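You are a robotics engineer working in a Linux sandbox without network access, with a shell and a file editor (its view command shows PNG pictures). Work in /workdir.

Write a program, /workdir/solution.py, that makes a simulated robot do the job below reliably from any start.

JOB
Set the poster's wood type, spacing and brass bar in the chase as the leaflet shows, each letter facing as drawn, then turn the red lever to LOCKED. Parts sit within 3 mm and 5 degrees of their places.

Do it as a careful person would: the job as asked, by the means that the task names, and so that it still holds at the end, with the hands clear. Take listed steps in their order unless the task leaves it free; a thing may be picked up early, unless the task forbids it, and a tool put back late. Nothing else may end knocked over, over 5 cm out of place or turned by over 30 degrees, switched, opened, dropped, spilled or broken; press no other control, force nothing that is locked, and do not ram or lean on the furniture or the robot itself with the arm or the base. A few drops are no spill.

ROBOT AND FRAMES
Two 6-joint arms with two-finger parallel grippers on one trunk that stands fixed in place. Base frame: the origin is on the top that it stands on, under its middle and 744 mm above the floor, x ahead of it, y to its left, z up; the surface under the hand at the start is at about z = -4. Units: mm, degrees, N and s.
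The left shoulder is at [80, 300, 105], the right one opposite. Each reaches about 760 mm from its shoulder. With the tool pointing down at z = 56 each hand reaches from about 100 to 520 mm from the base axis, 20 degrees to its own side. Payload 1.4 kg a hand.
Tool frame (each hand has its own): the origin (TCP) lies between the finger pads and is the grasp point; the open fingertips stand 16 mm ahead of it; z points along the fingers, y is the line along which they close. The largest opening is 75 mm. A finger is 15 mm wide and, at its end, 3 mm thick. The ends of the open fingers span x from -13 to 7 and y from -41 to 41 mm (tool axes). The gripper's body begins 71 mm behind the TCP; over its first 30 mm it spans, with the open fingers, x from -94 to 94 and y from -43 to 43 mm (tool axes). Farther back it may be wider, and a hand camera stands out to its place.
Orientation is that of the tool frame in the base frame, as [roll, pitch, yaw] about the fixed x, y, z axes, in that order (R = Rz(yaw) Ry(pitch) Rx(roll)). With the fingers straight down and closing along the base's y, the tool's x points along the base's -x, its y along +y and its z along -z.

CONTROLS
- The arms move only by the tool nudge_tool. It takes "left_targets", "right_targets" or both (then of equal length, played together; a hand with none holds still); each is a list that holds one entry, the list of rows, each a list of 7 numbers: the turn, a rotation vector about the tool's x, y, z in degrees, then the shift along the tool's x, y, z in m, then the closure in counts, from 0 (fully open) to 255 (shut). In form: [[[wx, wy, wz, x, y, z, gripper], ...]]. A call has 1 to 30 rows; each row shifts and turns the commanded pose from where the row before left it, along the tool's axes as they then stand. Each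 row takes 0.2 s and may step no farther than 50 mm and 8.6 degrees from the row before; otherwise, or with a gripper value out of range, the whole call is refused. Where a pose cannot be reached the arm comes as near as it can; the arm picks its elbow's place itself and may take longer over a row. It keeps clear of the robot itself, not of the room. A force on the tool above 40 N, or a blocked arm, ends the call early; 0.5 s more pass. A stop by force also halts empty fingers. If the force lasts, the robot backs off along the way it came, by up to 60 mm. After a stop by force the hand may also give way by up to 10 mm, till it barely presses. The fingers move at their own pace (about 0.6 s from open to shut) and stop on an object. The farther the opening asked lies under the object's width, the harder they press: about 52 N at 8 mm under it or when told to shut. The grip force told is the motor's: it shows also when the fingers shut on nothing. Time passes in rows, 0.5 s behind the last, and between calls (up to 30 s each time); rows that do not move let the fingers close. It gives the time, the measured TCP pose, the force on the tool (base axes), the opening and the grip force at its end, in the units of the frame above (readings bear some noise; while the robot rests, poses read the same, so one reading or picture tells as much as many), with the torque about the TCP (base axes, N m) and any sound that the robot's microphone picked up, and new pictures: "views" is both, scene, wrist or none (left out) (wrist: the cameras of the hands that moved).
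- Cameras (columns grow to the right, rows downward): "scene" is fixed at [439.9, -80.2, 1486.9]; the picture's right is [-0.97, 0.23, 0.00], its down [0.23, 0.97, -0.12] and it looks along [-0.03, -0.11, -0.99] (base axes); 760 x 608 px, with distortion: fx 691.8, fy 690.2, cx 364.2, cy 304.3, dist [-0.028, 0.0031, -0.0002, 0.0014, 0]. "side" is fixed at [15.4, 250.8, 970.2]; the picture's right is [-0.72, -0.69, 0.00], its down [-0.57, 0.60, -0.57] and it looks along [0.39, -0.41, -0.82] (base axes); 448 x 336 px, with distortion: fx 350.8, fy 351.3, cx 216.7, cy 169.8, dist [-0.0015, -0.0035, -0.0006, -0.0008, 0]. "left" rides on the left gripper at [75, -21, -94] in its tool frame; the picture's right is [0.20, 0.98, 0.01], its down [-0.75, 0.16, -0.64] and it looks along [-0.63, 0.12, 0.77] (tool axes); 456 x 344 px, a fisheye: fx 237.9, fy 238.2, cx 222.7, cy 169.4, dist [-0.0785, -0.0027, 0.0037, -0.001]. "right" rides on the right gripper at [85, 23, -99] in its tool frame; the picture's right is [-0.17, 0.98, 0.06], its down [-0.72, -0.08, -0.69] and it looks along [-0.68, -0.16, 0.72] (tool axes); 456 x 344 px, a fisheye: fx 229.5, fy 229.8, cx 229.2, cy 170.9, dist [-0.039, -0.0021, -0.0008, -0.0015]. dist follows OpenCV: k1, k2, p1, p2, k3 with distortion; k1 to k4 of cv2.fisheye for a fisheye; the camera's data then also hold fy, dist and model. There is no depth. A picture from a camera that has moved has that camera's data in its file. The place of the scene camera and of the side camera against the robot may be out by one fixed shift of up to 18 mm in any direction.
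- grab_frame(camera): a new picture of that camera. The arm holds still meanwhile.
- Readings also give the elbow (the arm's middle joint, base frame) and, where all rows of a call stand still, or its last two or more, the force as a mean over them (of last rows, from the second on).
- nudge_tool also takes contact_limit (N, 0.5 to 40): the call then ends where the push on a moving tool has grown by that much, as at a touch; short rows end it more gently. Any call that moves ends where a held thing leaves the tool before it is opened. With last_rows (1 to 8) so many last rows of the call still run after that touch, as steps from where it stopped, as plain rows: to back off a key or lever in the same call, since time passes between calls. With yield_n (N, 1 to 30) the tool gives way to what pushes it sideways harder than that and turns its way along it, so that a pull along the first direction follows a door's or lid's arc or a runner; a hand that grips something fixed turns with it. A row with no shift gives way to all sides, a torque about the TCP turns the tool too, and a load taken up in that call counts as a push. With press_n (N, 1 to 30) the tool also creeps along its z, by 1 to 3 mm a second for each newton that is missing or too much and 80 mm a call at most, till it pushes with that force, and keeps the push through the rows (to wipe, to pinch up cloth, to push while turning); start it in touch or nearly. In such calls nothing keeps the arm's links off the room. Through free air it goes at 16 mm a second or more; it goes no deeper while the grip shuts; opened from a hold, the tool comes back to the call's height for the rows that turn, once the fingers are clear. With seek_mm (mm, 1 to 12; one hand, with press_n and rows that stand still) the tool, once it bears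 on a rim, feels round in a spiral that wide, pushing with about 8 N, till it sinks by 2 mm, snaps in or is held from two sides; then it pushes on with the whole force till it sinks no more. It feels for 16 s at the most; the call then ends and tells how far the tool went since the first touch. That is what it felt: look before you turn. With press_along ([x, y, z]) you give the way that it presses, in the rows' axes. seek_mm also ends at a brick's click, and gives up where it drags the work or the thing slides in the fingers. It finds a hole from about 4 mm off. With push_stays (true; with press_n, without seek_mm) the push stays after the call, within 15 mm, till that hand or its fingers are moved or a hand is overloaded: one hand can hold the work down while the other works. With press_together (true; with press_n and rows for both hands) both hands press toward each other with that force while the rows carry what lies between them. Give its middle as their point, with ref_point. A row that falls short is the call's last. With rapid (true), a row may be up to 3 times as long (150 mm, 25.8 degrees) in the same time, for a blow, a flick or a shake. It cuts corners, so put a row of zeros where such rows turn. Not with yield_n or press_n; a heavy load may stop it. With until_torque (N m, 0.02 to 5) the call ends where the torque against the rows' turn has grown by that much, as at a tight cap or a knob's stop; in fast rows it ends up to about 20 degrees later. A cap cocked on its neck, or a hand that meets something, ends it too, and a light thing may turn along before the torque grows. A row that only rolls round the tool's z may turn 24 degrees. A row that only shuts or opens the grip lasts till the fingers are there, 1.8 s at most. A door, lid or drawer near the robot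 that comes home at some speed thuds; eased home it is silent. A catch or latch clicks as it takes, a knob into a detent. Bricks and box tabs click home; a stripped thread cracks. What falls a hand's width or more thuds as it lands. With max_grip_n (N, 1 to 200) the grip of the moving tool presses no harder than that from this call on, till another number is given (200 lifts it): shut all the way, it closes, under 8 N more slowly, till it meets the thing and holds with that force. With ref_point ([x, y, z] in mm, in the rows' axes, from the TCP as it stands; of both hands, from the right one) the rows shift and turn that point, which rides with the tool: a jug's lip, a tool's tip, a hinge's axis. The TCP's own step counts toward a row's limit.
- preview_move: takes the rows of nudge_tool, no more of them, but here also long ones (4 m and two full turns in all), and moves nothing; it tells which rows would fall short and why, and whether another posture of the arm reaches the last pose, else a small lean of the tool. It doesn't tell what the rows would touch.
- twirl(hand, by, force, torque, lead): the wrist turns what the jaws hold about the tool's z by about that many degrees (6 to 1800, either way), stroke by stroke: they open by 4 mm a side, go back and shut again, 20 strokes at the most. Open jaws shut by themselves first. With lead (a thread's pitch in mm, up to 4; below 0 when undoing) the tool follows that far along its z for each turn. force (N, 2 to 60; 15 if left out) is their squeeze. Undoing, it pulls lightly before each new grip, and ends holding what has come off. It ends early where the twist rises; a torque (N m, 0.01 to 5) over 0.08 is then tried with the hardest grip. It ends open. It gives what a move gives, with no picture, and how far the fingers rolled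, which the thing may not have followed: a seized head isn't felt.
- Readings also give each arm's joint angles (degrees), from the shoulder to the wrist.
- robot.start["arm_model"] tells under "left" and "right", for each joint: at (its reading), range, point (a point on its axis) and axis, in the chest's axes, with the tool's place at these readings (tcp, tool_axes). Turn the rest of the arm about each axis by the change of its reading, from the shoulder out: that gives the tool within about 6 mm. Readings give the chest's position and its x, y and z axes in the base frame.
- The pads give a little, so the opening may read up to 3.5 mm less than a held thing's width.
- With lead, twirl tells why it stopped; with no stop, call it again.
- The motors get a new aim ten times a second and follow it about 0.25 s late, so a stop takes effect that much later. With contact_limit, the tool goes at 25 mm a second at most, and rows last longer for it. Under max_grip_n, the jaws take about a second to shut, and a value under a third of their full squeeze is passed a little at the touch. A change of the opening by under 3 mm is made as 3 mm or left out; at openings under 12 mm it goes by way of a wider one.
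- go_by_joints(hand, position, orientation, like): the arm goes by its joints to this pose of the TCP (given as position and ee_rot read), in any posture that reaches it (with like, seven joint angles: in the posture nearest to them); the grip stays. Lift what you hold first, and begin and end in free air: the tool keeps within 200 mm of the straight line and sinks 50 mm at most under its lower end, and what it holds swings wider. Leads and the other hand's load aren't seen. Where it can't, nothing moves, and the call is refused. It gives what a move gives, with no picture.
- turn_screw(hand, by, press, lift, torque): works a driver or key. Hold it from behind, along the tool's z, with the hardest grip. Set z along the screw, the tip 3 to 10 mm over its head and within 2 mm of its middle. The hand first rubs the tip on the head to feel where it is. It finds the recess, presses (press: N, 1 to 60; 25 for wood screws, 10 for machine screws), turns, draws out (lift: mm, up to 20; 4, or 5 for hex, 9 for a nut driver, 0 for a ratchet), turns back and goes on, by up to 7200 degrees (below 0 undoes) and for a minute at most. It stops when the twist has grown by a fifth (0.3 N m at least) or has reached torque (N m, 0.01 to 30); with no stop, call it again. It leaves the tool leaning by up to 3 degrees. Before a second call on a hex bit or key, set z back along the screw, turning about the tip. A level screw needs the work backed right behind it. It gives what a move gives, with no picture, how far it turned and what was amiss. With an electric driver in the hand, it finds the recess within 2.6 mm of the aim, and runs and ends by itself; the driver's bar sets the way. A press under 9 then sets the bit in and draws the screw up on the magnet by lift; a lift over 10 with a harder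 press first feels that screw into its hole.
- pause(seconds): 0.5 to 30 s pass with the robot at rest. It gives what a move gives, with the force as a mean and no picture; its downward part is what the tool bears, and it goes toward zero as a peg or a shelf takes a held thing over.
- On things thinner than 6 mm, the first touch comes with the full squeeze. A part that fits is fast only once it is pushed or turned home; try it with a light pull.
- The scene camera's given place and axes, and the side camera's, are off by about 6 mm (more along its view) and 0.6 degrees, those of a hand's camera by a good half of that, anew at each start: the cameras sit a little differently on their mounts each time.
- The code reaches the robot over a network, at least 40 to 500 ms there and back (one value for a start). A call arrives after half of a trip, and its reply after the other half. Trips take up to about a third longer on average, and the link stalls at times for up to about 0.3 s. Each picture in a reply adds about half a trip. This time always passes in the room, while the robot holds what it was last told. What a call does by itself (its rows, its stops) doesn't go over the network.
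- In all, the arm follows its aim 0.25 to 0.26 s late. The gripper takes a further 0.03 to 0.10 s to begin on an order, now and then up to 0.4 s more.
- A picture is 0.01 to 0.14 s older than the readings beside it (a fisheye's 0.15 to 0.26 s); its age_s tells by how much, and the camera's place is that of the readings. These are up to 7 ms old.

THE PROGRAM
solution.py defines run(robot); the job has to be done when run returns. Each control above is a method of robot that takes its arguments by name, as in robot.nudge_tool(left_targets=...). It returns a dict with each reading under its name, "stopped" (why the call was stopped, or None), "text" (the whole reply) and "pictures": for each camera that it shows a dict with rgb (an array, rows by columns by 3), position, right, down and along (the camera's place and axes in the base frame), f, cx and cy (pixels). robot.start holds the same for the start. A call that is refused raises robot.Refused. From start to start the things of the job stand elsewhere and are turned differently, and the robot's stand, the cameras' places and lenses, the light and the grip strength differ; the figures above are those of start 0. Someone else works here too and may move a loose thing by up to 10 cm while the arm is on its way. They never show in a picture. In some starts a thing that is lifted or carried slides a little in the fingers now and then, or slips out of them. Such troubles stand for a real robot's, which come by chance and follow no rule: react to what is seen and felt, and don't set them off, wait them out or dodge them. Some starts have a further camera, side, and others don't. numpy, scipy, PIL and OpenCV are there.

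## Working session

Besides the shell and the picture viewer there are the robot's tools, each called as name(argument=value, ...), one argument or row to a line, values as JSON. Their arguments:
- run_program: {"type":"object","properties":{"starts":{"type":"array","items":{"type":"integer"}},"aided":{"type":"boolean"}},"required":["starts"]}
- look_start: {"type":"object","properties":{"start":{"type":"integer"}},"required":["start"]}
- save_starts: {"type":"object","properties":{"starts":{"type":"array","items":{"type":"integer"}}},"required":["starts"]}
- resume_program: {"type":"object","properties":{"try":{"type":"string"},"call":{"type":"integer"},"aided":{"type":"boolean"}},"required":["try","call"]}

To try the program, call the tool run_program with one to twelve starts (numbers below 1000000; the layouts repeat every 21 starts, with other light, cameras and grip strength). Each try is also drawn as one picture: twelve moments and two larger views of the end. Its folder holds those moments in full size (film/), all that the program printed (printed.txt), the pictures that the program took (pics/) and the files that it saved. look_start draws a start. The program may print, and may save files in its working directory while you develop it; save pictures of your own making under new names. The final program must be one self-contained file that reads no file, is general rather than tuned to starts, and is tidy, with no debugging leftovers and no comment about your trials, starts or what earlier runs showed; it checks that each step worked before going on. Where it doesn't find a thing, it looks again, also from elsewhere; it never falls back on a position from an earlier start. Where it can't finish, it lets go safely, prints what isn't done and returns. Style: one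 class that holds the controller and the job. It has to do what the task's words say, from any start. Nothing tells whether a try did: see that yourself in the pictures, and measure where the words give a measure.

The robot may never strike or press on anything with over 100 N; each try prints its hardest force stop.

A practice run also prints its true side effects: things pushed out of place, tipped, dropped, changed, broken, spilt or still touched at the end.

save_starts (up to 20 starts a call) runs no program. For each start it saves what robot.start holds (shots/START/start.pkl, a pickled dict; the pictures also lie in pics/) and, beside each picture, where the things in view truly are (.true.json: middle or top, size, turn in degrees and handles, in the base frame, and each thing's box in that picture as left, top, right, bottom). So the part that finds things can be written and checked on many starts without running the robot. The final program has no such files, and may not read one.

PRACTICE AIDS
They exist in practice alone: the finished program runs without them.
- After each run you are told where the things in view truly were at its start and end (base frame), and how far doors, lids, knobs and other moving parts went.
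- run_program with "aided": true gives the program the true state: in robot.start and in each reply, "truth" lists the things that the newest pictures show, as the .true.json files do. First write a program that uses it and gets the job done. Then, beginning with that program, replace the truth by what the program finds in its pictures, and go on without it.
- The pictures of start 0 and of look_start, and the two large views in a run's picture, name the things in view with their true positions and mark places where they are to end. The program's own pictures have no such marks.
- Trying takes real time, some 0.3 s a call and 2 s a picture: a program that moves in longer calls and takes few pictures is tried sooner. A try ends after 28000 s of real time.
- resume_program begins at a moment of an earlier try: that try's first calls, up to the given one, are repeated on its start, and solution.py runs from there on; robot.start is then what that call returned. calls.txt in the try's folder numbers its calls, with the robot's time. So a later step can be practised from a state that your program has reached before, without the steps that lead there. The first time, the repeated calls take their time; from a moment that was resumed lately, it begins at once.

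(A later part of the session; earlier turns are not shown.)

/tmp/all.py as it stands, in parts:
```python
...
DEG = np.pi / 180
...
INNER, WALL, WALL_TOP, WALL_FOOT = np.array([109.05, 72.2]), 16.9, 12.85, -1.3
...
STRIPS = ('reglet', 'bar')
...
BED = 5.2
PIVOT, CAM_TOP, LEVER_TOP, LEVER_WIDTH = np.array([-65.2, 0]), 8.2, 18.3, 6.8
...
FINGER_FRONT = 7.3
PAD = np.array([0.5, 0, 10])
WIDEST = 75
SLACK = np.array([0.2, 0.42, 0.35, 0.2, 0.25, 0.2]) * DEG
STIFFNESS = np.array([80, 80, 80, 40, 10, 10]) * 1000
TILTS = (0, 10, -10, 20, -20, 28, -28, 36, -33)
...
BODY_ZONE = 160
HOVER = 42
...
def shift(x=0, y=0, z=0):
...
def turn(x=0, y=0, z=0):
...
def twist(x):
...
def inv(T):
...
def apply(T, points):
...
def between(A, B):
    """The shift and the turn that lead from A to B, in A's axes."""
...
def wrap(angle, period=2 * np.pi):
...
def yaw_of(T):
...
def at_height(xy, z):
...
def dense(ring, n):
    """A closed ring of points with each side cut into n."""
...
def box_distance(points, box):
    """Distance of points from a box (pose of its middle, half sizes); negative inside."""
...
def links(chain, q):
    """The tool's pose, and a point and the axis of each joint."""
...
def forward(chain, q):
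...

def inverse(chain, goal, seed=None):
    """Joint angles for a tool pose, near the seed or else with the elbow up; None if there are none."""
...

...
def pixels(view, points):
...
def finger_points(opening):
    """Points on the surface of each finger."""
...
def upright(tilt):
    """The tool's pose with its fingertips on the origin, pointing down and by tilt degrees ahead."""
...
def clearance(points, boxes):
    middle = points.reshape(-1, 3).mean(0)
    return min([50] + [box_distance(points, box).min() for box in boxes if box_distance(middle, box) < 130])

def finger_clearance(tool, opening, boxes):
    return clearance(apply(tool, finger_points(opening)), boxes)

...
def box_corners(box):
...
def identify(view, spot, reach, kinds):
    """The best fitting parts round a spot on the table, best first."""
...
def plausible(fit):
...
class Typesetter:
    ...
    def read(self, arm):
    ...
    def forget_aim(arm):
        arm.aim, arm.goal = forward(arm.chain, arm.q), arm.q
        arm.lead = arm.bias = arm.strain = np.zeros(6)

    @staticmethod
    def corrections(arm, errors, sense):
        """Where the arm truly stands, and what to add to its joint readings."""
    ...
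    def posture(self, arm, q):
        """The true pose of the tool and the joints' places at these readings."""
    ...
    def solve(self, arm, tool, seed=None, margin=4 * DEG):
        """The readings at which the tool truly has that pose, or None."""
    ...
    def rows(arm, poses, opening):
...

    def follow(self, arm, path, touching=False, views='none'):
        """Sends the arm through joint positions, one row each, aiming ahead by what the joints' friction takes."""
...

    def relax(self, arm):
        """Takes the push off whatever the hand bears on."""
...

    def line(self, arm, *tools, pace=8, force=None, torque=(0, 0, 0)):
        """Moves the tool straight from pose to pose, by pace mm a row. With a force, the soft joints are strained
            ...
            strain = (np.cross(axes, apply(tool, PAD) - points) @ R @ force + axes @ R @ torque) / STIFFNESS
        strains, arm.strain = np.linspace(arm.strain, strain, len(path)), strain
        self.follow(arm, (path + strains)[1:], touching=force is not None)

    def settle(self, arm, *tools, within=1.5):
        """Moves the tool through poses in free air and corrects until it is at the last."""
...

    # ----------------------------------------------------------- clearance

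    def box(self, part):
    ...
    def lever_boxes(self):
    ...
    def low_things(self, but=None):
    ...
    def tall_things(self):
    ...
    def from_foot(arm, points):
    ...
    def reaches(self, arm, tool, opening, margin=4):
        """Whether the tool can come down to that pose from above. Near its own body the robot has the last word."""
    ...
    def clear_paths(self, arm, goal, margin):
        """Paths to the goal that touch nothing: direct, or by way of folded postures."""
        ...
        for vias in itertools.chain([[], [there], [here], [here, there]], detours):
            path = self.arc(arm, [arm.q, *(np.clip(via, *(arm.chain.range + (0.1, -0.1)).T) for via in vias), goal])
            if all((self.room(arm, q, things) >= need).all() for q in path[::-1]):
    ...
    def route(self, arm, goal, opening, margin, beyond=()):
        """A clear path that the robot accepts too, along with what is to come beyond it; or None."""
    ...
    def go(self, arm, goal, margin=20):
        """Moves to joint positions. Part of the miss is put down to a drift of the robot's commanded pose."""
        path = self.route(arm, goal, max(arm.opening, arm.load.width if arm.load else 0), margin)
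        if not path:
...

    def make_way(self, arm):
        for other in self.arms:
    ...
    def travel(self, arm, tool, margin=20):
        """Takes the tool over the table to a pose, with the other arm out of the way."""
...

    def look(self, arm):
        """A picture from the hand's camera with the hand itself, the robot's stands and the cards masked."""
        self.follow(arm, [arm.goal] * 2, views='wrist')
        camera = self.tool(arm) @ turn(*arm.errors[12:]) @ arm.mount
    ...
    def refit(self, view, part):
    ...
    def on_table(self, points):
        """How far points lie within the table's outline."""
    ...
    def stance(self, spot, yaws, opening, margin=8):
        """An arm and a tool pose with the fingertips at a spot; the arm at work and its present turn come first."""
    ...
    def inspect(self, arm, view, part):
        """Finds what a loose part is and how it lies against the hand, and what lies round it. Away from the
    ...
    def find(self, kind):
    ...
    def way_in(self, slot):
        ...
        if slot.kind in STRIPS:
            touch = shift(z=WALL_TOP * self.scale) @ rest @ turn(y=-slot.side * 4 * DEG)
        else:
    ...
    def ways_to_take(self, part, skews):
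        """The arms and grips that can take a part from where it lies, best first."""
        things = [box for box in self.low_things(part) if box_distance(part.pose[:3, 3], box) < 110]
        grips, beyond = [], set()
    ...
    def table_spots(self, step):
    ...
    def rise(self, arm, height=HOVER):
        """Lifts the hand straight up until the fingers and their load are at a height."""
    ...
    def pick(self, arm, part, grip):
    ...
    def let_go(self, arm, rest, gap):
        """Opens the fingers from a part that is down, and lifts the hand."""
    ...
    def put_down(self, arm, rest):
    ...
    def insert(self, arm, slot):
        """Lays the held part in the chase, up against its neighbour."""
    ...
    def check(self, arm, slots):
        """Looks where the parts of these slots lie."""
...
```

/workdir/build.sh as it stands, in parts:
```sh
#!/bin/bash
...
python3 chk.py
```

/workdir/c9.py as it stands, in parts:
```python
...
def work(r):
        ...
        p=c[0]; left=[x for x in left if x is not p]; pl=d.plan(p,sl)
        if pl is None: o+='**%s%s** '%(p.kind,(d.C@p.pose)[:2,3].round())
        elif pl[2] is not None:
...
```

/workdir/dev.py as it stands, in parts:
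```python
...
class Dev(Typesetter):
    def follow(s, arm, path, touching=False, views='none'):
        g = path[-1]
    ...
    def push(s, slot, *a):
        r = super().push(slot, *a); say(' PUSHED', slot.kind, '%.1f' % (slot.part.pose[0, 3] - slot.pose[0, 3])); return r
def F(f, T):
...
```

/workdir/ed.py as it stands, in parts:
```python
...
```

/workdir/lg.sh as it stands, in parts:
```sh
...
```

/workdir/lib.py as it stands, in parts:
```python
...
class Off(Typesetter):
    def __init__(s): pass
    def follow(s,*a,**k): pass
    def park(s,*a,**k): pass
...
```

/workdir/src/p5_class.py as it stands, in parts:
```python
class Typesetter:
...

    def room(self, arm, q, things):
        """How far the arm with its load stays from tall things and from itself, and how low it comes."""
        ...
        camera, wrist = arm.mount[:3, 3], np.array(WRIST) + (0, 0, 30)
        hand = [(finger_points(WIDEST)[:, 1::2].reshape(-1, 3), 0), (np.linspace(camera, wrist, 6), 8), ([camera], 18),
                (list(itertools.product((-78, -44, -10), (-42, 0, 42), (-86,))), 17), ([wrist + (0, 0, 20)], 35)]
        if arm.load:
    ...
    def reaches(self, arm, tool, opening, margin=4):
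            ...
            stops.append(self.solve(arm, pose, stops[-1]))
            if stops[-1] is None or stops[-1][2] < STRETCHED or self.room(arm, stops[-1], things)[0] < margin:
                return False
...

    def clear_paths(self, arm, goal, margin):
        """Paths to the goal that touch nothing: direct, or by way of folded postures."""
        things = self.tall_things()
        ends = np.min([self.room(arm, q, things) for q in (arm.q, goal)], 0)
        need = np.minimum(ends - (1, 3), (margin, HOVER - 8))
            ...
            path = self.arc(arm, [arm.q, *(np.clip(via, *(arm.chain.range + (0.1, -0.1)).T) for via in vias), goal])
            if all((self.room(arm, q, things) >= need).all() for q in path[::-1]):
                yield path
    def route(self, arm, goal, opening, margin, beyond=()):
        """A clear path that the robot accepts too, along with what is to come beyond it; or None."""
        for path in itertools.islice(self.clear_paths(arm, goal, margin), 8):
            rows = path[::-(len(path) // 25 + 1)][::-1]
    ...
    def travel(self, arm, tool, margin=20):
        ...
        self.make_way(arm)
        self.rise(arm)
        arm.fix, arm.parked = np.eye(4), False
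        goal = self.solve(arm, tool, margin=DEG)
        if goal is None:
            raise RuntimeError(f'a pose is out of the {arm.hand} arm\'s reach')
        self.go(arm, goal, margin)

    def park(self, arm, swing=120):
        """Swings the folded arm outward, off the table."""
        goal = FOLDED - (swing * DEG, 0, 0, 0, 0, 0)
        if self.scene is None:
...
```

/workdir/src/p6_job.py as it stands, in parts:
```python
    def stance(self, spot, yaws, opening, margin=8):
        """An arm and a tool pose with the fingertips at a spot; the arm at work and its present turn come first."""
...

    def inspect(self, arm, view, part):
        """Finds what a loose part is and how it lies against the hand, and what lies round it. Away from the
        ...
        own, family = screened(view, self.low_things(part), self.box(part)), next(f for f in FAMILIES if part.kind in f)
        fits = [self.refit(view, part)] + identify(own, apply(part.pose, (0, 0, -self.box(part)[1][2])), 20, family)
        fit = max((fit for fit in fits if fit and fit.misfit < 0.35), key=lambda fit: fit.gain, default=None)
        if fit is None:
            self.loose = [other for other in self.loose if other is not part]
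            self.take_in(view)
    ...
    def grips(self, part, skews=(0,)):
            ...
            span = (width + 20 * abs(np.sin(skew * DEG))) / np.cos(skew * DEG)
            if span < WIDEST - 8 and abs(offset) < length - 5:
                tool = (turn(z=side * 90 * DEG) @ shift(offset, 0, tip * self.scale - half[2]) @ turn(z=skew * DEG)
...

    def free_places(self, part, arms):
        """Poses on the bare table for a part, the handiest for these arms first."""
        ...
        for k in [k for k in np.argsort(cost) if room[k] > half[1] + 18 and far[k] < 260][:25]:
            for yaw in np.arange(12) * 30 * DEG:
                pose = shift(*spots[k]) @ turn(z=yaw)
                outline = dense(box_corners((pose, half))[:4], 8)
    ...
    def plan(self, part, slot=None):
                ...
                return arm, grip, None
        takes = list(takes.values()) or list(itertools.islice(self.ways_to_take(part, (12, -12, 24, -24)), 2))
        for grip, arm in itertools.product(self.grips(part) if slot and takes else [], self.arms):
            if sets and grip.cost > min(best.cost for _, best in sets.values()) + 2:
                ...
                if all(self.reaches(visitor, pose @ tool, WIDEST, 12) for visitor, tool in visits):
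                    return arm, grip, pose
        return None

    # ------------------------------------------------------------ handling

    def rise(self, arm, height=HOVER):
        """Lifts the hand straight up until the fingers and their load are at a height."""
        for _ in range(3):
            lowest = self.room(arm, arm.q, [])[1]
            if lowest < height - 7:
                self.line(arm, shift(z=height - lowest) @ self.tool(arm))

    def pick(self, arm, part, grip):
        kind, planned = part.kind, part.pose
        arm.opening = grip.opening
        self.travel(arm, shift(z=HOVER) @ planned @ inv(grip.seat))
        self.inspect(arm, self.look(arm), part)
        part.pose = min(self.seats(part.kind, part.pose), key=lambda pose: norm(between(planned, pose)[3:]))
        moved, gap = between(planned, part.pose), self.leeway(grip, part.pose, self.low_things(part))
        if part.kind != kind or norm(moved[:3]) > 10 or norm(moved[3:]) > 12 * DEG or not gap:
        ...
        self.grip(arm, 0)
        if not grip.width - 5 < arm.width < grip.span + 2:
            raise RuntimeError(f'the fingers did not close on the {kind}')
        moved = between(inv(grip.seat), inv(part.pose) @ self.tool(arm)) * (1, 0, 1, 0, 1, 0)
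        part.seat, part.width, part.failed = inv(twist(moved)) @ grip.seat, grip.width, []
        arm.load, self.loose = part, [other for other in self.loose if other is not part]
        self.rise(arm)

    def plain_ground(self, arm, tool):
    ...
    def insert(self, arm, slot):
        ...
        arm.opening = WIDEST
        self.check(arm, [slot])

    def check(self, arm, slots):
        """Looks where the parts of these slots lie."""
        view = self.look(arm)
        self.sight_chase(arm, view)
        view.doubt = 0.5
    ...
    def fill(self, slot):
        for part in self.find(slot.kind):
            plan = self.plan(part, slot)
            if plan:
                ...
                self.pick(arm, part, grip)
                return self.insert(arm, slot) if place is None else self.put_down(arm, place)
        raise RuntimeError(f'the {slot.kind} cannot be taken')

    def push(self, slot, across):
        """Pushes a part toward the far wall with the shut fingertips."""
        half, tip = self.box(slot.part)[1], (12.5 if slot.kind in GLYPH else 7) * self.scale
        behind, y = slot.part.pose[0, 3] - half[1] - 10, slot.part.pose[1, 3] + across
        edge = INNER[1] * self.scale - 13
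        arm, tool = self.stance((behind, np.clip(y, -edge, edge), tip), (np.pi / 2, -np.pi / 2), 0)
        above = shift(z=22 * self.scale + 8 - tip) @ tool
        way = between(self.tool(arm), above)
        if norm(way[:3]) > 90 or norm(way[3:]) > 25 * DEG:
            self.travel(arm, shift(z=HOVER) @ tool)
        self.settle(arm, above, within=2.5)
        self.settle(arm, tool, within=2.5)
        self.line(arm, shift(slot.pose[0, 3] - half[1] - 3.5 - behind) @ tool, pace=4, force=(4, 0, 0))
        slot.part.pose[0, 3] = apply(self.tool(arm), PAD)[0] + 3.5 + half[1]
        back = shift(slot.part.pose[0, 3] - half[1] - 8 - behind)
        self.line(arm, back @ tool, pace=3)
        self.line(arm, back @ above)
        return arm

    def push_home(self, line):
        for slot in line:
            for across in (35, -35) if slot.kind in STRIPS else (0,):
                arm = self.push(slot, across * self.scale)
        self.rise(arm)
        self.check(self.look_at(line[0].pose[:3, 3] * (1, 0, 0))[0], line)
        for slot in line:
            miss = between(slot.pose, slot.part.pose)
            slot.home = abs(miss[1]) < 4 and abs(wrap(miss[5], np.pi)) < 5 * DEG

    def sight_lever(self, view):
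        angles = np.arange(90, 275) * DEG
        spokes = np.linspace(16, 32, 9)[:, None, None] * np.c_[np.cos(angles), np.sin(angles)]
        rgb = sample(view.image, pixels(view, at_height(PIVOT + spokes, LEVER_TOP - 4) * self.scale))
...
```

View /workdir/v/a.png

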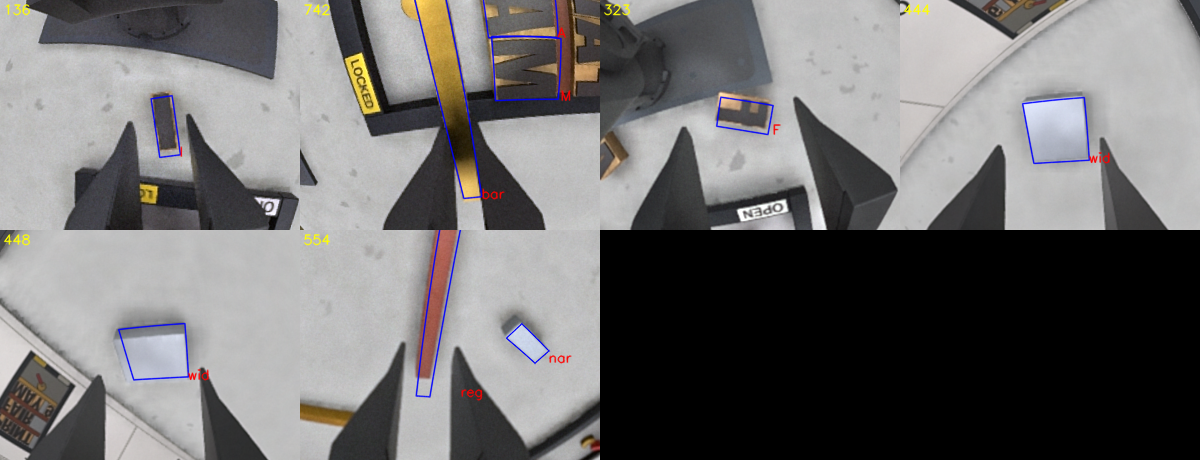

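```bash
cd /workdir && ./lg.sh 013_2 555 570 | grep -v " mv "; python3 - <<'E'
from ed import *
rep("SLACK = np.array([0.2, 0.42, 0.35, 0.2, 0.25, 0.2]) * DEG","SLACK = np.array([0.18, 0.66, 0.5, 0.35, 0.25, 0.13]) * DEG\nBAR_WEIGHT = 2.0")
rep("arm.lead = arm.bias = arm.strain = np.zeros(6)","arm.lead = arm.strain = np.zeros(6)")
sub("    def follow(self","    def relax(self",'''    def send(self, arm, poses, views='none'):
        while poses:
            batch, poses = poses[:30], poses[30:]
            self.reading = self.robot.nudge_tool(**self.rows(arm, batch, arm.opening), views='none' if poses else views)
            arm.aim = batch[-1]
            self.read(arm)
            if self.reading['stopped'] or 'out of reach' in self.reading['text']:
                self.forget_aim(arm)
                raise RuntimeError(self.reading['stopped'] or f'the {arm.hand} arm fell short')

    def straining(self, arm, q, point, force, torque=(0, 0, 0)):
        """How far the soft joints must be strained for a point of the tool to push with that force."""
        tool, points, axes = links(arm.chain, q)
        R = arm.base[:3, :3].T
        return (np.cross(axes, apply(tool, point) - points) @ R @ force + axes @ R @ torque) / STIFFNESS

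    def follow(self, arm, path, touching=False):
        """Sends the arm through joint positions, aiming ahead by what friction and the load take. In free air,
        part of the miss is put down to a drift of the robot's commanded pose."""
        poses = []
        for q in path:
            arm.lead, arm.goal = np.clip(arm.lead + 10 * (q - arm.goal), -SLACK, SLACK), q
            if arm.load and arm.load.kind == 'bar':
                q = q + self.straining(arm, q, arm.load.seat[:3, 3], (0, 0, BAR_WEIGHT * self.scale ** 3))
            last, pose = (poses or [arm.aim])[-1], forward(arm.chain, in_range(arm.chain, q + arm.lead))
            step = between(last, pose)
            n = int(max(norm(step[:3]) / 45, norm(step[3:]) / (8.3 * DEG))) + 1
            poses += [last @ twist(step * k / n) for k in range(1, n)] + [pose]
        self.send(arm, poses)
        if not touching:
            miss = between(forward(arm.chain, in_range(arm.chain, arm.goal)), forward(arm.chain, arm.q))
            if norm(miss[:3]) > 30 or norm(miss[3:]) > 7 * DEG:
                raise RuntimeError(f'the {arm.hand} arm is held up')
            arm.aim, arm.goal = arm.aim @ twist(miss / max(3.5, 0.7 * norm(miss[:3]))), arm.q

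    def grip(self, arm, opening):
        arm.opening = opening
        self.send(arm, [arm.aim] * 3)

''')
sub("        strain = np.zeros(6)\n        if force is not None:","        strains, arm.strain","        strain = np.zeros(6) if force is None else self.straining(arm, path[-1], PAD, force, torque)\n")
sub("    def settle(self","    # ----------------------------------------------------------- clearance",'''    def settle(self, arm, tool, within=1.5):
        """Moves the tool to a pose in free air, and again if it has come to rest too far off."""
        for leniency in (1, 1.15, 1.3, 1.6, 1 + 4 / within):
            self.line(arm, tool)
            miss = between(tool @ shift(*PAD), self.tool(arm) @ shift(*PAD))
            if max(norm(miss[:3] * (1, 1, 0.7)), norm(miss[3:]) / (0.7 * DEG)) < within * leniency:
                return
        raise RuntimeError(f'something is in the {arm.hand} hand\\'s way')

''')
sub("    def line(self, arm, *tools","        strain = np.zeros(6) if",'''    def line(self, arm, tool, pace=8, force=None, torque=(0, 0, 0)):
        """Moves the tool straight to a pose, by pace mm a row. With a force, it is to push that hard there."""
        path = [arm.goal - arm.strain]
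        start = self.posture(arm, path[0])[0]
        way = between(start, tool)
        n = int(max(norm(way[:3]), 120 * norm(way[3:])) / pace) + 1
        for k in range(1, n + 1):
            path.append(self.solve(arm, start @ twist(way * k / n), path[-1], margin=-8 * DEG))
            if path[-1] is None:
                raise RuntimeError(f'a pose is out of the {arm.hand} arm\\'s reach')
''')
sub('''        """Moves to joint positions. Part of''',"        path = self.route(arm, goal, max(","")
sub("        arm.bias = arm.strain = np.zeros(6)\n","    def make_way","        arm.strain = np.zeros(6)\n        self.follow(arm, path)\n\n")
rep("        self.follow(arm, [arm.goal] * 2, views='wrist')","        self.send(arm, [arm.aim] * 2, views='wrist')")
rep("def inverse(chain, goal",'''def in_range(chain, q, margin=0.005):
    return np.clip(q, chain.range[:, 0] + margin, chain.range[:, 1] - margin)


def inverse(chain, goal''')
rep("np.clip(via, *(arm.chain.range + (0.1, -0.1)).T)","in_range(arm.chain, via, 0.1)")
rep("    return clearance(apply(tool, finger_points(opening)), boxes)","    return clearance(apply(tool, np.vstack([*finger_points(opening), PALM])), boxes)")
rep("PAD = np.array(","PALM = np.array([(-94, y, z) for y in range(-44, 45, 11) for z in (-71, -86, -101)])\nPAD = np.array(")
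rep("box_distance(middle, box) < 130","box_distance(middle, box) < 150")
rep("box_distance(part.pose[:3, 3], box) < 110]","box_distance(part.pose[:3, 3], box) < 160]")
rep("turn(y=-slot.side * 4 * DEG)","turn(y=-slot.side * 7 * DEG)")
sub("    def follow(s, arm, path","    def look(s",'''    def send(s, arm, poses, views='none'):
        g = arm.goal
        try: super().send(arm, poses, views)
        finally: say('      mv', arm.hand[0], len(poses), 'T' if s.touching else '', P(s.tool(arm)), s.tool(arm)[:3, 3] - s.posture(arm, g)[0][:3, 3], 'dq', (arm.q - g) / DEG, 'bias [] e%.0f' % (arm.q[2] / DEG), 'w', arm.width, s.reading[arm.hand + '_ft_force'], s.reading['stopped'] or '', *[l for l in s.reading['text'].split('\\n') if not l.startswith(('left_', 'right_', 'chest', 't:', 'left joints', 'right joints', 'truth'))]); s.touching = True
    touching = True
    def follow(s, arm, path, touching=False):
        s.touching = touching; super().follow(arm, path, touching)
''')
E
sed -i 's/    def follow(s,\*a,\*\*k): pass/    def follow(s,*a,**k): pass\n    def send(s,*a,**k): pass/' lib.py; grep -n "bias" src/*.py
```

```text
556 PLAN reglet (-85.7 -345.6 1.9 y31.8 t0.0) ('left', 0, 0, 0, '0.0', array([0.5 , 0. , 13.92]), False) 0.2s t 965.2
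559 look 64 left
559 refit reglet [0.95 -0.45 5.37] [-2.08 1.74 0.31] mis 0.03 hue 0.02 shown 1.00 ok
559 take_in 7 gone new
559 INSPECT reglet (-85.7 -345.6 1.9 y32.1 t0.0) fix [-1.55 -0.63 -4.14]
```

```bash
cd /workdir && python3 - <<'E'
from ed import *
sub("    def stance(self","    def inspect(self",'''    def stance(self, spot, yaws, opening, margin=8, past=0):
        """An arm and a tool pose with the fingertips at a spot, or so far past it that the camera has it in plain
        view. The arm at work and its present turn come first, unless it would have to stretch."""
        options = []
        for arm, yaw, tilt in itertools.product(self.arms, yaws, TILTS):
            tool = shift(*spot) @ turn(z=yaw) @ shift(past) @ upright(tilt)
            swing = abs(wrap(yaw - yaw_of(self.tool(arm))))
            options.append((abs(tilt) / 10 + 2 * arm.parked + swing / 2 + self.stretch(arm, tool), arm, tool))
        for _, arm, tool in sorted(options, key=lambda option: option[0]):
            if self.reaches(arm, tool, opening, margin):
                arm.opening = opening
                return arm, tool
        raise RuntimeError('a place is out of reach')

    def stretch(self, arm, pose):
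        return max(norm(self.from_foot(arm, pose[:3, 3])[:2]) - 410, 0) / 25

    def look_at(self, spot):
        arm, tool = self.stance(at_height(spot[:2], 15), np.arange(8) * 45 * DEG, WIDEST, 15, 45)
        self.travel(arm, shift(z=HOVER) @ tool)
        return arm, self.look(arm)

''')
rep("""        fits = [self.refit(view, part)] + identify(own, apply(part.pose, (0, 0, -self.box(part)[1][2])), 20, family)
""","""        fits = [self.refit(view, part)]
        if part.kind != 'wide' or not plausible(fits[0]):
            fits += identify(own, apply(part.pose, (0, 0, -self.box(part)[1][2])), 20, family)
""")
rep("""        if not grip.width - 5 < arm.width < grip.span + 2:
""","""        if kind == 'wide' and not grip.skew and abs(arm.width + 0.7 - 2 * self.box(part)[1][grip.side % 2]) < 1.5:
            part.pose = part.pose @ turn(z=90 * DEG)
            raise RuntimeError('the wide block lies the other way round')
        if not grip.width - 3.5 < arm.width < grip.span + 2:
""")
rep("""        arm.load, self.loose = part, [other for other in self.loose if other is not part]
        self.rise(arm)
""","""        arm.load, self.loose = part, [other for other in self.loose if other is not part]
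""")
rep("""        takes = list(takes.values()) or list(itertools.islice(self.ways_to_take(part, (12, -12, 24, -24)), 2))
""","""        takes = list(takes.values())
""")
rep("""                    return arm, grip, pose
        return None
""","""                    return arm, grip, pose
        return None

    def plan_drag(self, part):
        \"\"\"An arm, a grip that need not be square, and a handier place to which it can slide a part.\"\"\"
        half, things = self.box(part)[1], self.low_things(part)
        steps = at_height(list(itertools.product(range(-60, 61, 15), repeat=2)), 0)
        steps = steps[norm(steps, axis=1) > 20]
        outline = dense(box_corners((part.pose, half * (1, 1, 0.5)))[:4], 8)
        for arm, grip in itertools.islice(self.ways_to_take(part, (0, 12, -12, 24, -24)), 4):
            for step in steps[np.argsort(self.unhandiness(part, [arm], part.pose[:3, 3] + steps))]:
                way, tool = np.linspace(0, step, 6)[1:], part.pose @ inv(grip.seat)
                if (clearance(outline + way[:, None], things) > min(clearance(outline, things) - 1, 8)
                        and all(finger_clearance(shift(*to) @ tool, grip.span + 10, things) > 2 for to in way)
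                        and self.on_table(outline + step).min() > 10
                        and self.reaches(arm, shift(*step) @ tool, grip.opening)):
                    return arm, grip, shift(*step) @ part.pose
        return None
""")
sub("    def free_places(self","            for yaw in np.arange(12)",'''    def unhandiness(self, part, arms, spots):
        """How ill spots suit a part that these arms are to take: too near or far, cramped, far from the chase."""
        room = np.min([box_distance(spots, box) for box in self.low_things(part) + self.tall_things()], 0)
        far = np.max([np.abs(norm(self.from_foot(arm, spots)[:, :2], axis=1) - 320) for arm in arms], 0)
        return np.maximum(far, 80) + norm(spots, axis=1) / 5 - 2 * np.minimum(room, 70)

    def free_places(self, part, arms):
        """Poses on the bare table for a part, the handiest for these arms first."""
        half, things = self.box(part)[1], self.low_things(part) + self.tall_things()
        things.append((np.eye(4), at_height(INNER * self.scale, 20)))
        spots = at_height(self.table_spots(25), half[2] - BED * self.scale)
        room = np.min([box_distance(spots, box) for box in things], 0)
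        spots = spots[(room > half[1] + 18) & (self.from_foot(arms[0], spots)[:, 0] > BODY_ZONE + 10)]
        for spot in spots[np.argsort(self.unhandiness(part, arms, spots))[:25]]:
''')
rep("pose = shift(*spots[k]) @ turn(z=yaw)","pose = shift(*spot) @ turn(z=yaw)")
rep("""                return self.insert(arm, slot) if place is None else self.put_down(arm, place)
""","""                self.rise(arm)
                return self.insert(arm, slot) if place is None else self.put_down(arm, place)
        for part in parts:
            plan = self.plan_drag(part)
            if plan:
                arm, grip, place = plan
                self.pick(arm, part, grip)
                self.line(arm, shift(z=1.5) @ place @ inv(part.seat), pace=5, force=(0, 0, 0))
                return self.let_go(arm, place, 6)
""")
rep("""        for part in self.find(slot.kind):
""","""        parts = self.find(slot.kind)
        for part in parts:
""")
sub("    def push(self","    def sight_lever",'''    def push(self, slot, across):
        """Pushes a part toward the far wall with the shut fingertips, which feel where it comes to rest."""
        part, half, edge = slot.part, self.box(slot.part)[1], INNER[1] * self.scale - 13
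        spot = np.array([part.pose[0, 3] - half[1] - 10, np.clip(part.pose[1, 3] + across, -edge, edge), 6])
        if clearance(np.linspace(spot, spot + (20, 0, 0), 5), self.lever_boxes()[1:]) < 12:
            spot[2] = CAM_TOP * self.scale + 3.5
        arm, tool = self.stance(spot, (np.pi / 2, -np.pi / 2), 0)
        up = shift(z=22 * self.scale + 9 - spot[2])
        way = between(self.tool(arm), up @ tool)
        if norm(way[:3]) > 90 or norm(way[3:]) > 25 * DEG:
            self.travel(arm, shift(z=HOVER) @ tool)
        self.settle(arm, up @ tool, within=3.5)
        self.settle(arm, tool, within=3)
        length = slot.pose[0, 3] - half[1] - 2 - spot[0]
        self.line(arm, shift(length) @ tool, pace=4, force=(4, 0, 0))
        gone = (apply(self.tool(arm), PAD) - apply(tool, PAD))[0]
        if gone < length + 6:
            part.pose[0, 3] = slot.pose[0, 3] + min(gone - length, 0)
            gone -= 6
            self.line(arm, shift(gone) @ tool, pace=3)
        self.line(arm, shift(gone) @ up @ tool)

    def push_home(self, line):
        for slot in line:
            for across in () if slot.home else (35, -35) if slot.kind in STRIPS else (0,):
                self.push(slot, across * self.scale)
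        self.check(*self.look_at(line[0].pose[:3, 3] * (1, 0, 0)), line)
        for slot in line:
            miss = between(slot.pose, slot.part.pose)
            slot.home = abs(miss[1]) < 3.5 and abs(wrap(miss[5], np.pi)) < 5 * DEG

''')
rep("""    def check(self, arm, slots):
        \"\"\"Looks where the parts of these slots lie.\"\"\"
        view = self.look(arm)
""","""    def check(self, arm, view, slots):
        \"\"\"Sees where the parts of these slots lie.\"\"\"
""")
rep("self.check(arm, [slot])","self.check(arm, self.look(arm), [slot])")
rep("""        r = super().push(slot, *a); say(' PUSHED', slot.kind, '%.1f' % (slot.part.pose[0, 3] - slot.pose[0, 3])); return r""","""        s.felt = None; super().push(slot, *a); say(' PUSHED', slot.kind, '%.1f' % (s.felt[0] - slot.pose[0, 3] + s.box(slot.part)[1][1] + 2), 'z %.1f' % s.felt[2])
    def line(s, arm, tool, **k):
        super().line(arm, tool, **k)
        if k.get('force') is not None: s.felt = apply(s.tool(arm), PAD); s.felt[2] -= apply(tool, PAD)[2]""")
s=open('c9.py').read()
s=s.replace("        if pl is None: o+=","""        for k in range(3):
            if pl is None:
                dr=d.plan_drag(p)
                if not dr: break
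                o+='drag%s%s%d/%d%s'%(p.kind[:3],dr[0].hand[0],dr[1].tilt,dr[1].skew,(dr[2]-p.pose)[:2,3].round()); p.pose=dr[2]; pl=d.plan(p,sl)
        if pl is None: o+=""")
open('c9.py','w').write(s)
E
./build.sh; time python3 c9.py
```

```text
find_parts undefined {'DEBUG'}
turn_lever undefined {'say'}
work undefined {'say'}
L1 T>l0/0 dragIr-20/12[ 60. -15.]R>l0/0 ?I ?wide  pv 38 8s
L10 ?narrow dragNl-20/-24[  0. -60.]P>r0/0 A>r0/0 ?wide ?narrow  pv 19 11s
L2 **narrow[-27. -82.]** ?F wid>l0/0 A>r0/0  pv 37 33s
L7 ?narrow **I[ 613. -464.]** wid>r-10/0 ?9 ?narrow A>l0/0  pv 39 15s
L3 T>l0/0 N>r20/0 ?wide A>l0/0  pv 30 7s
L0 ?T dragNr36/-12[-60.  15.]R>l0/0 P:r36 dragIr-20/24[15. 60.]?wide ?narrow ?M  pv 12 9s
L4 I>l0/0 F>l20/0 ?A  pv 42 6s
L5 ?narrow R>r0/0 F>l0/0 ?wide 9>l0/0 ?narrow A>l0/0 ?bar  pv 343 15s
L8 ?narrow T>l-10/0 ?R ?wide ?narrow ?bar  pv 52 6s
L6 nar>r20/0 ?wide reg:l20 nar:l36 Y>l0/0 A>l0/0 ?M  pv 98 24s
L9 ?I A>l0/0  pv 12 5s
real	1m42.111s
user	3m10.223s
sys	0m1.048s
```

```bash
cd /workdir && cat > d9.py <<'E'
from c9 import *
for L,kind,xy in ((7,'I',(613,-464)),(0,'N',(587,-511))):
    r=[r for r in R if r[0]%21==L][0]; d=scenario(r); p=min(d.loose,key=lambda p:norm((d.C@p.pose)[:2,3]-xy)); arm=d.arms[1]
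    print(L,'yaw',yaw_of(d.C@p.pose)/DEG,[( (d.C@c[0])[:3,3].round(),c[1].round(),round(yaw_of(d.C@c[0])/DEG)) for c in d.cards],[apply(d.C,box_corners(c)[:2]).round() for c in d.cards])
    things=d.tall_things()
    for yaw in range(-90,91,15):
        o=[]
        for tilt in (10,20,28,36,42):
            T=inv(d.C)@shift(*(d.C@p.pose)[:3,3])@turn(z=yaw*DEG)@upright(tilt); qs=[d.solve(arm,shift(z=h)@T) for h in (HOVER,0)]
            o.append('   ---   ' if any(q is None for q in qs) else 'e%2.0f r%3.0f '%(min(q[2] for q in qs)/DEG,min(d.room(arm,q,things)[0] for q in qs)))
        print('%4d'%yaw,*o)
    if L==7:
        v=r[1]; uv=pixels(v,p.pose[:3,3]).astype(int); im=show(v,[p],hid=False)
        for c in d.cards: cv2.polylines(im,[pixels(v,box_corners(c)[[0,1,5,4]]).astype(np.int32)],True,(255,0,0))
        sheet([up(im[max(uv[1]-70,0):uv[1]+90,max(uv[0]-110,0):uv[0]+110],3)],'v/a.png',1)
E
python3 d9.py
```

```text
7 yaw 56.78355795040998 [(array([ 594., -281.,  131.]), array([  3., 117., 146.]), -8), (array([563.,  91., 128.]), array([  3., 198., 143.]), 13)] [array([[ 507., -387.,    4.],
       [ 541., -156.,    4.]]), array([[ 539., -117.,    4.],
       [ 452.,  269.,    4.]])]
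 -90    ---       ---       ---       ---       ---   
 -75    ---       ---       ---       ---       ---   
 -60    ---       ---       ---    e21 r-37  e46 r-43 
 -45    ---       ---       ---    e45 r-20  e61 r-23 
 -30    ---       ---       ---    e53 r-15  e68 r-18 
 -15    ---       ---       ---    e55 r -6  e69 r -7 
   0    ---       ---       ---    e52 r -1  e67 r  1 
  15    ---       ---       ---    e43 r  1  e58 r  6 
  30    ---       ---       ---       ---    e41 r  8 
  45    ---       ---       ---       ---       ---   
  60    ---       ---       ---       ---       ---   
  75    ---       ---       ---       ---       ---   
  90    ---       ---       ---       ---       ---   
0 yaw 122.09520832483103 [(array([ 634., -315.,  138.]), array([  3., 127., 159.]), 3), (array([599.,  45., 135.]), array([  3., 215., 155.]), 6)] [array([[ 565., -447.,   -0.],
       [ 551., -193.,   -0.]]), array([[ 548., -177.,   -0.],
       [ 501.,  251.,   -0.]])]
 -90    ---       ---       ---       ---       ---   
 -75    ---       ---       ---       ---    e39 r-16 
 -60    ---       ---       ---    e46 r -9  e60 r -9 
 -45    ---       ---    e28 r -2  e57 r -3  e70 r -6 
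 -30    ---       ---    e36 r  4  e62 r  3  e74 r  2 
 -15    ---       ---    e36 r  9  e62 r  9  e75 r  6 
   0    ---       ---    e29 r  7  e58 r 12  e71 r  6 
  15    ---       ---       ---    e48 r 16  e61 r  6 
  30    ---       ---       ---    e21 r 20  e43 r  6 
  45    ---       ---       ---       ---       ---   
  60    ---       ---       ---       ---       ---   
  75    ---       ---       ---       ---       ---   
  90    ---       ---       ---       ---       ---   
```

View /workdir/v/a.png

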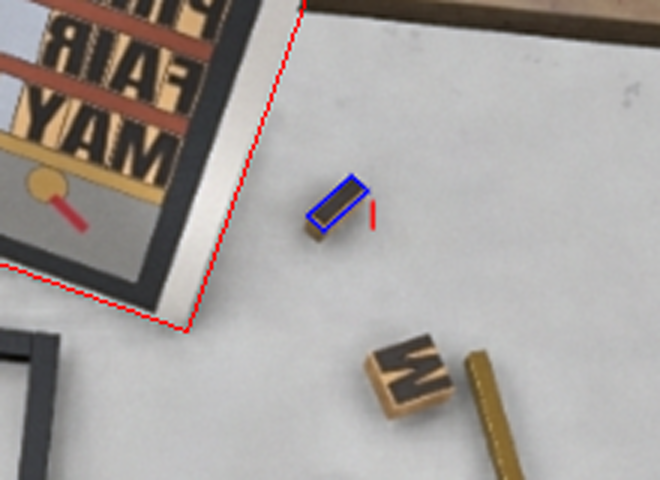

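```bash
cd /workdir && python3 - <<'E'
from ed import *
rep("    def room(self, arm, q, things):","    def room(self, arm, q, things, opening=WIDEST):")
rep("hand = [(finger_points(WIDEST)[:, 1::2]","hand = [(finger_points(opening)[:, 1::2]")
rep("(-42, 0, 42), (-86,)","(-29, 0, 29), (-86,)")
rep("self.room(arm, stops[-1], things)[0] < margin","self.room(arm, stops[-1], things, opening)[0] < margin")
rep("def clear_paths(self, arm, goal, margin):","def clear_paths(self, arm, goal, opening, margin):")
rep("[self.room(arm, q, things) for q in (arm.q, goal)]","[self.room(arm, q, things, opening) for q in (arm.q, goal)]")
rep("(self.room(arm, q, things) >= need)","(self.room(arm, q, things, opening) >= need)")
rep("self.clear_paths(arm, goal, margin), 8","self.clear_paths(arm, goal, opening, margin), 8")
rep("if span < WIDEST - 8 and abs(offset) < length - 5:","if span < WIDEST - 8 and abs(offset) + max(width / 2 * abs(np.tan(skew * DEG)), 5) < length:")
rep("(0, 12, -12, 24, -24)), 4)","(0, 12, -12, 24, -24, 36, -36)), 4)")
E
./build.sh >/dev/null; time python3 c9.py
```

```text
L1 T>l0/0 I:r-28 R>l0/0 ?I ?wide  pv 39 6s
L10 ?narrow N:l-33 P>r0/0 A>r0/0 ?wide ?narrow  pv 16 6s
L2 **narrow[-27. -82.]** ?F wid>l0/0 A>r0/0  pv 47 30s
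L7 ?narrow dragIr36/12[-60.  15.]I:r-28 wid>r0/0 ?9 ?narrow A>l0/0  pv 43 15s
L3 T>l0/0 N>r20/0 ?wide A>l0/0  pv 28 6s
L0 ?T dragNr36/-12[-60.  15.]R>l0/0 P:r36 dragIr-33/12[15. 60.]?wide ?narrow ?M  pv 12 9s
L4 I>l0/0 ?A  pv 21 5s
L5 ?narrow R>r0/0 F>l0/0 ?wide 9>l0/0 ?narrow A>l0/0 ?bar  pv 415 16s
L8 ?narrow T>l0/0 ?R ?wide ?narrow ?bar  pv 66 5s
L6 nar>l20/0 ?wide reg:l20 nar:l28 Y>l0/0 A>l0/0 ?M  pv 46 20s
L9 ?I A>l0/0  pv 12 4s
real	1m29.448s
user	2m51.100s
sys	0m0.753s
```

```bash
cd /workdir && ls && wc -l src/*.py && cat build.sh && cat src/p0_head.py
```

```text
__pycache__
a10.py
a11.py
a2.py
a3.py
a5.py
a9.py
b1.py
b10.py
b2.py
b3.py
b4.py
b5.py
b6.py
b7.py
b8.py
b9.py
build.sh
c1.py
c2.py
c3.py
c4.py
c5.py
c6.py
c7.py
c8.py
c9.py
cal4.pkl
chk.py
d1.py
d2.py
d3.py
d4.py
d5.py
d6.py
d7.py
d8.py
d9.py
det.pkl
dev.py
e1.py
e2.py
e3.py
ed.py
edge.py
exp_base.py
fin.py
geo.py
lev.pkl
lg.sh
lib.py
mont.py
near.pkl
old
parts.py
pics
pv.pkl
runs
scenes.pkl
ser.pkl
shots
sm.py
solution.py
src
start0
util.py
v
vw.py
x1.py
x2.py
x3.py
   98 src/p0_head.py
  199 src/p1_geometry.py
  127 src/p2_edges.py
   28 src/p3_cards.py
  230 src/p4_parts.py
  486 src/p5_class.py
  480 src/p6_job.py
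    3 src/p9_tail.py
 1651 total
#!/bin/bash
cd /workdir; cat src/p*.py dev.py "$@" > solution.py; python3 -m py_compile solution.py
python3 chk.py
"""Sets the poster's type, spacing and brass bar in the chase and locks it."""
import contextlib
import functools
import itertools
import re
from types import SimpleNamespace as Record

import cv2
import numpy as np
from numpy.linalg import norm
from scipy.ndimage import gaussian_filter1d, maximum_filter1d
from scipy.optimize import least_squares
from scipy.spatial.transform import Rotation

DEG = np.pi / 180
JOINTS = [0, 1, 3, 4, 5, 6]
WRIST = (-44, 0, -170)
INNER, WALL, WALL_TOP, WALL_FOOT = np.array([109.05, 72.2]), 16.9, 12.85, -1.3
NORMALS = np.array([[1, 0, 0], [0, 1, 0], [-1, 0, 0], [0, -1, 0.0]])
CORNERS = np.array([[1, -1], [1, 1], [-1, 1], [-1, -1.0]])
EDGE_BIAS = 0.17


# The two cards lean back on stands: width, height and dark patches (middle, height, width, tallness).
CARD_LEAN = 30 * DEG
CARDS = [(430, 310, [(a, b, 44, 58) for a in (-155, -52, 52, 155) for b in (133, 222)]
          + [(-104, 50, 54, 72), (104, 50, 54, 72), (0, 291, 396, 12)]),
         (254, 317, [(0, 143, 208, 279)])]


# Parts: x along the width, y to the top of the letter, z up.
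WIDTH = {'P': 25.5, 'R': 28.3, 'I': 14.1, 'N': 31.1, 'T': 27, 'F': 22.7, 'A': 32.6, 'M': 39.7, 'Y': 29.7, '9': 24.1}
SIZE = {**{letter: (width, 40, 22) for letter, width in WIDTH.items()},
        'narrow': (16.6, 40, 14.1), 'wide': (44.9, 40, 14.1), 'reglet': (142.8, 12, 14.1), 'bar': (142.8, 12, 14.1)}
HALF = {kind: np.array(size) / 2 for kind, size in SIZE.items()}
STRIPS = ('reglet', 'bar')
SPACERS = ('narrow', 'wide')
EITHER_WAY = ('I', 'N') + SPACERS + STRIPS
RELIEF = 2.5
CAP = 19
GLYPH = {
    'I': [[(-6.1, -CAP), (-6.1, CAP), (6.1, CAP), (6.1, -CAP)]],
    'T': [[(-12.4, CAP), (12.4, CAP), (12.4, 11.6), (5.6, 11.6), (5.6, -CAP), (-5.6, -CAP), (-5.6, 11.6),
           (-12.4, 11.6)]],
    'F': [[(10.4, -CAP), (-0.6, -CAP), (-0.6, -2.3), (-9.3, -2.3), (-9.3, 5.3), (-0.6, 5.3), (-0.6, 11.6),
           (-10.4, 11.6), (-10.4, CAP), (10.4, CAP)]],
    'R': [[(13.4, CAP), (13.4, -CAP), (2.3, -CAP), (2.3, -2.8), (-2.3, -3.2), (-2.3, -CAP), (-13.2, -CAP), (-13, -4),
           (-9, 0.5), (-13, 5), (-13, 13), (-10, 17.5), (-4, CAP)],
          [(-2.3, 4.5), (2.3, 4.5), (2.3, 11.7), (-2.3, 11.7)]],
    'P': [[(12, CAP), (12, -CAP), (1, -CAP), (1, -3.5), (-6, -3), (-11.5, 2), (-12, 12), (-9, 17.5), (-3, CAP)],
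          [(-2.5, 4), (1, 4), (1, 11.7), (-2.5, 11.7)]],
    'N': [[(-14.7, -CAP), (-14.7, CAP), (-4.7, CAP), (-4.7, 1), (4.5, CAP), (14.7, CAP), (14.7, -CAP), (4.7, -CAP),
           (4.7, -1), (-4.5, -CAP)]],
    'A': [[(-15.4, -CAP), (-9.3, CAP), (9.3, CAP), (15.4, -CAP), (4.2, -CAP), (3.2, -13), (-3.2, -13), (-4.2, -CAP)],
          [(-2.5, -5.7), (2.5, -5.7), (0, 12)]],
    'M': [[(-19, -CAP), (-19, CAP), (-4, CAP), (0, -1), (4, CAP), (19, CAP), (19, -CAP), (10, -CAP), (10, 6),
           (4, -CAP), (-4, -CAP), (-10, 6), (-10, -CAP)]],
    'Y': [[(-14, CAP), (-3, CAP), (0, 8), (3, CAP), (14, CAP), (5.3, -6), (5.3, -CAP), (-5.3, -CAP), (-5.3, -6)]],
    '9': [[(-11, 11), (-8, 17), (0, CAP), (8, 17), (11, 11), (11, 0), (8, -4.5), (-1.5, -4), (-1.5, -11), (1.5, -11),
           (2, -7.5), (11, -7.5), (10.5, -14), (6, -18.3), (-3, -CAP), (-8.5, -17), (-11, -11)],
          [(-1.7, 2.5), (1.7, 2.5), (1.7, 11.5), (-1.7, 11.5)]],
}

FAMILIES = (tuple(GLYPH), STRIPS, SPACERS)

# Colours are relative to the bare table; TONES turns them into lightness, warmth and tint.
INK = (0.4, 0.38, 0.36)
COLOUR = {**dict.fromkeys(GLYPH, (1.02, 0.85, 0.6)), **dict.fromkeys(SPACERS, (0.9, 0.93, 0.99)),
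          'reglet': (0.76, 0.48, 0.37), 'bar': (1.0, 0.79, 0.37)}
GLEAMS, GLARE = {**dict.fromkeys(SPACERS, (0.65, 0.85, 1, 1.15)), 'bar': (0.65, 0.9, 1.2, 1.9)}, 1.15
TONES = np.array([[1 / 3, 1 / 3, 1 / 3], [1.5, 0, -1.5], [1, -2, 1]], np.float32).T

# The forme from the far wall to the lever; each line from the robot's right to its left.
FORME = [('P', 'R', 'I', 'N', 'T', 'narrow'), ('reglet',), ('F', 'A', 'I', 'R', 'wide'), ('reglet',),
         ('M', 'A', 'Y', 'narrow', '9'), ('bar',)]
SHORT = 11
BED = 5.2
PIVOT, CAM_TOP, LEVER_TOP, LEVER_WIDTH = np.array([-65.2, 0]), 8.2, 18.3, 6.8
OPEN, LOCKED = 120 * DEG, 240 * DEG

# The hand, in the tool's frame (mm). A finger: z, x of its back edge, its thickness.
FINGER = np.array([(15.5, -3, 2.5), (0, -16, 4.6), (-13, -28, 6.8), (-43, -56, 19.5), (-71, -70, 24)])
FINGER_FRONT = 7.3
PALM = np.array([(-94, y, z) for y in range(-44, 45, 11) for z in (-71, -86, -101)])
PAD = np.array([0.5, 0, 10])
WIDEST = 75
SLACK = np.array([0.18, 0.66, 0.5, 0.35, 0.25, 0.13]) * DEG
BAR_WEIGHT = 2.0
STIFFNESS = np.array([80, 80, 80, 40, 10, 10]) * 1000
TILTS = (0, 10, -10, 20, -20, 28, -28, 36, -33)
PLAY = 0.17 * DEG
FOLDED = np.array([0, 12, 92, 76, 90, 0]) * DEG
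STRETCHED = 30 * DEG
BODY_ZONE = 160
HOVER = 42
MAST_LEAN = 15 * DEG
```

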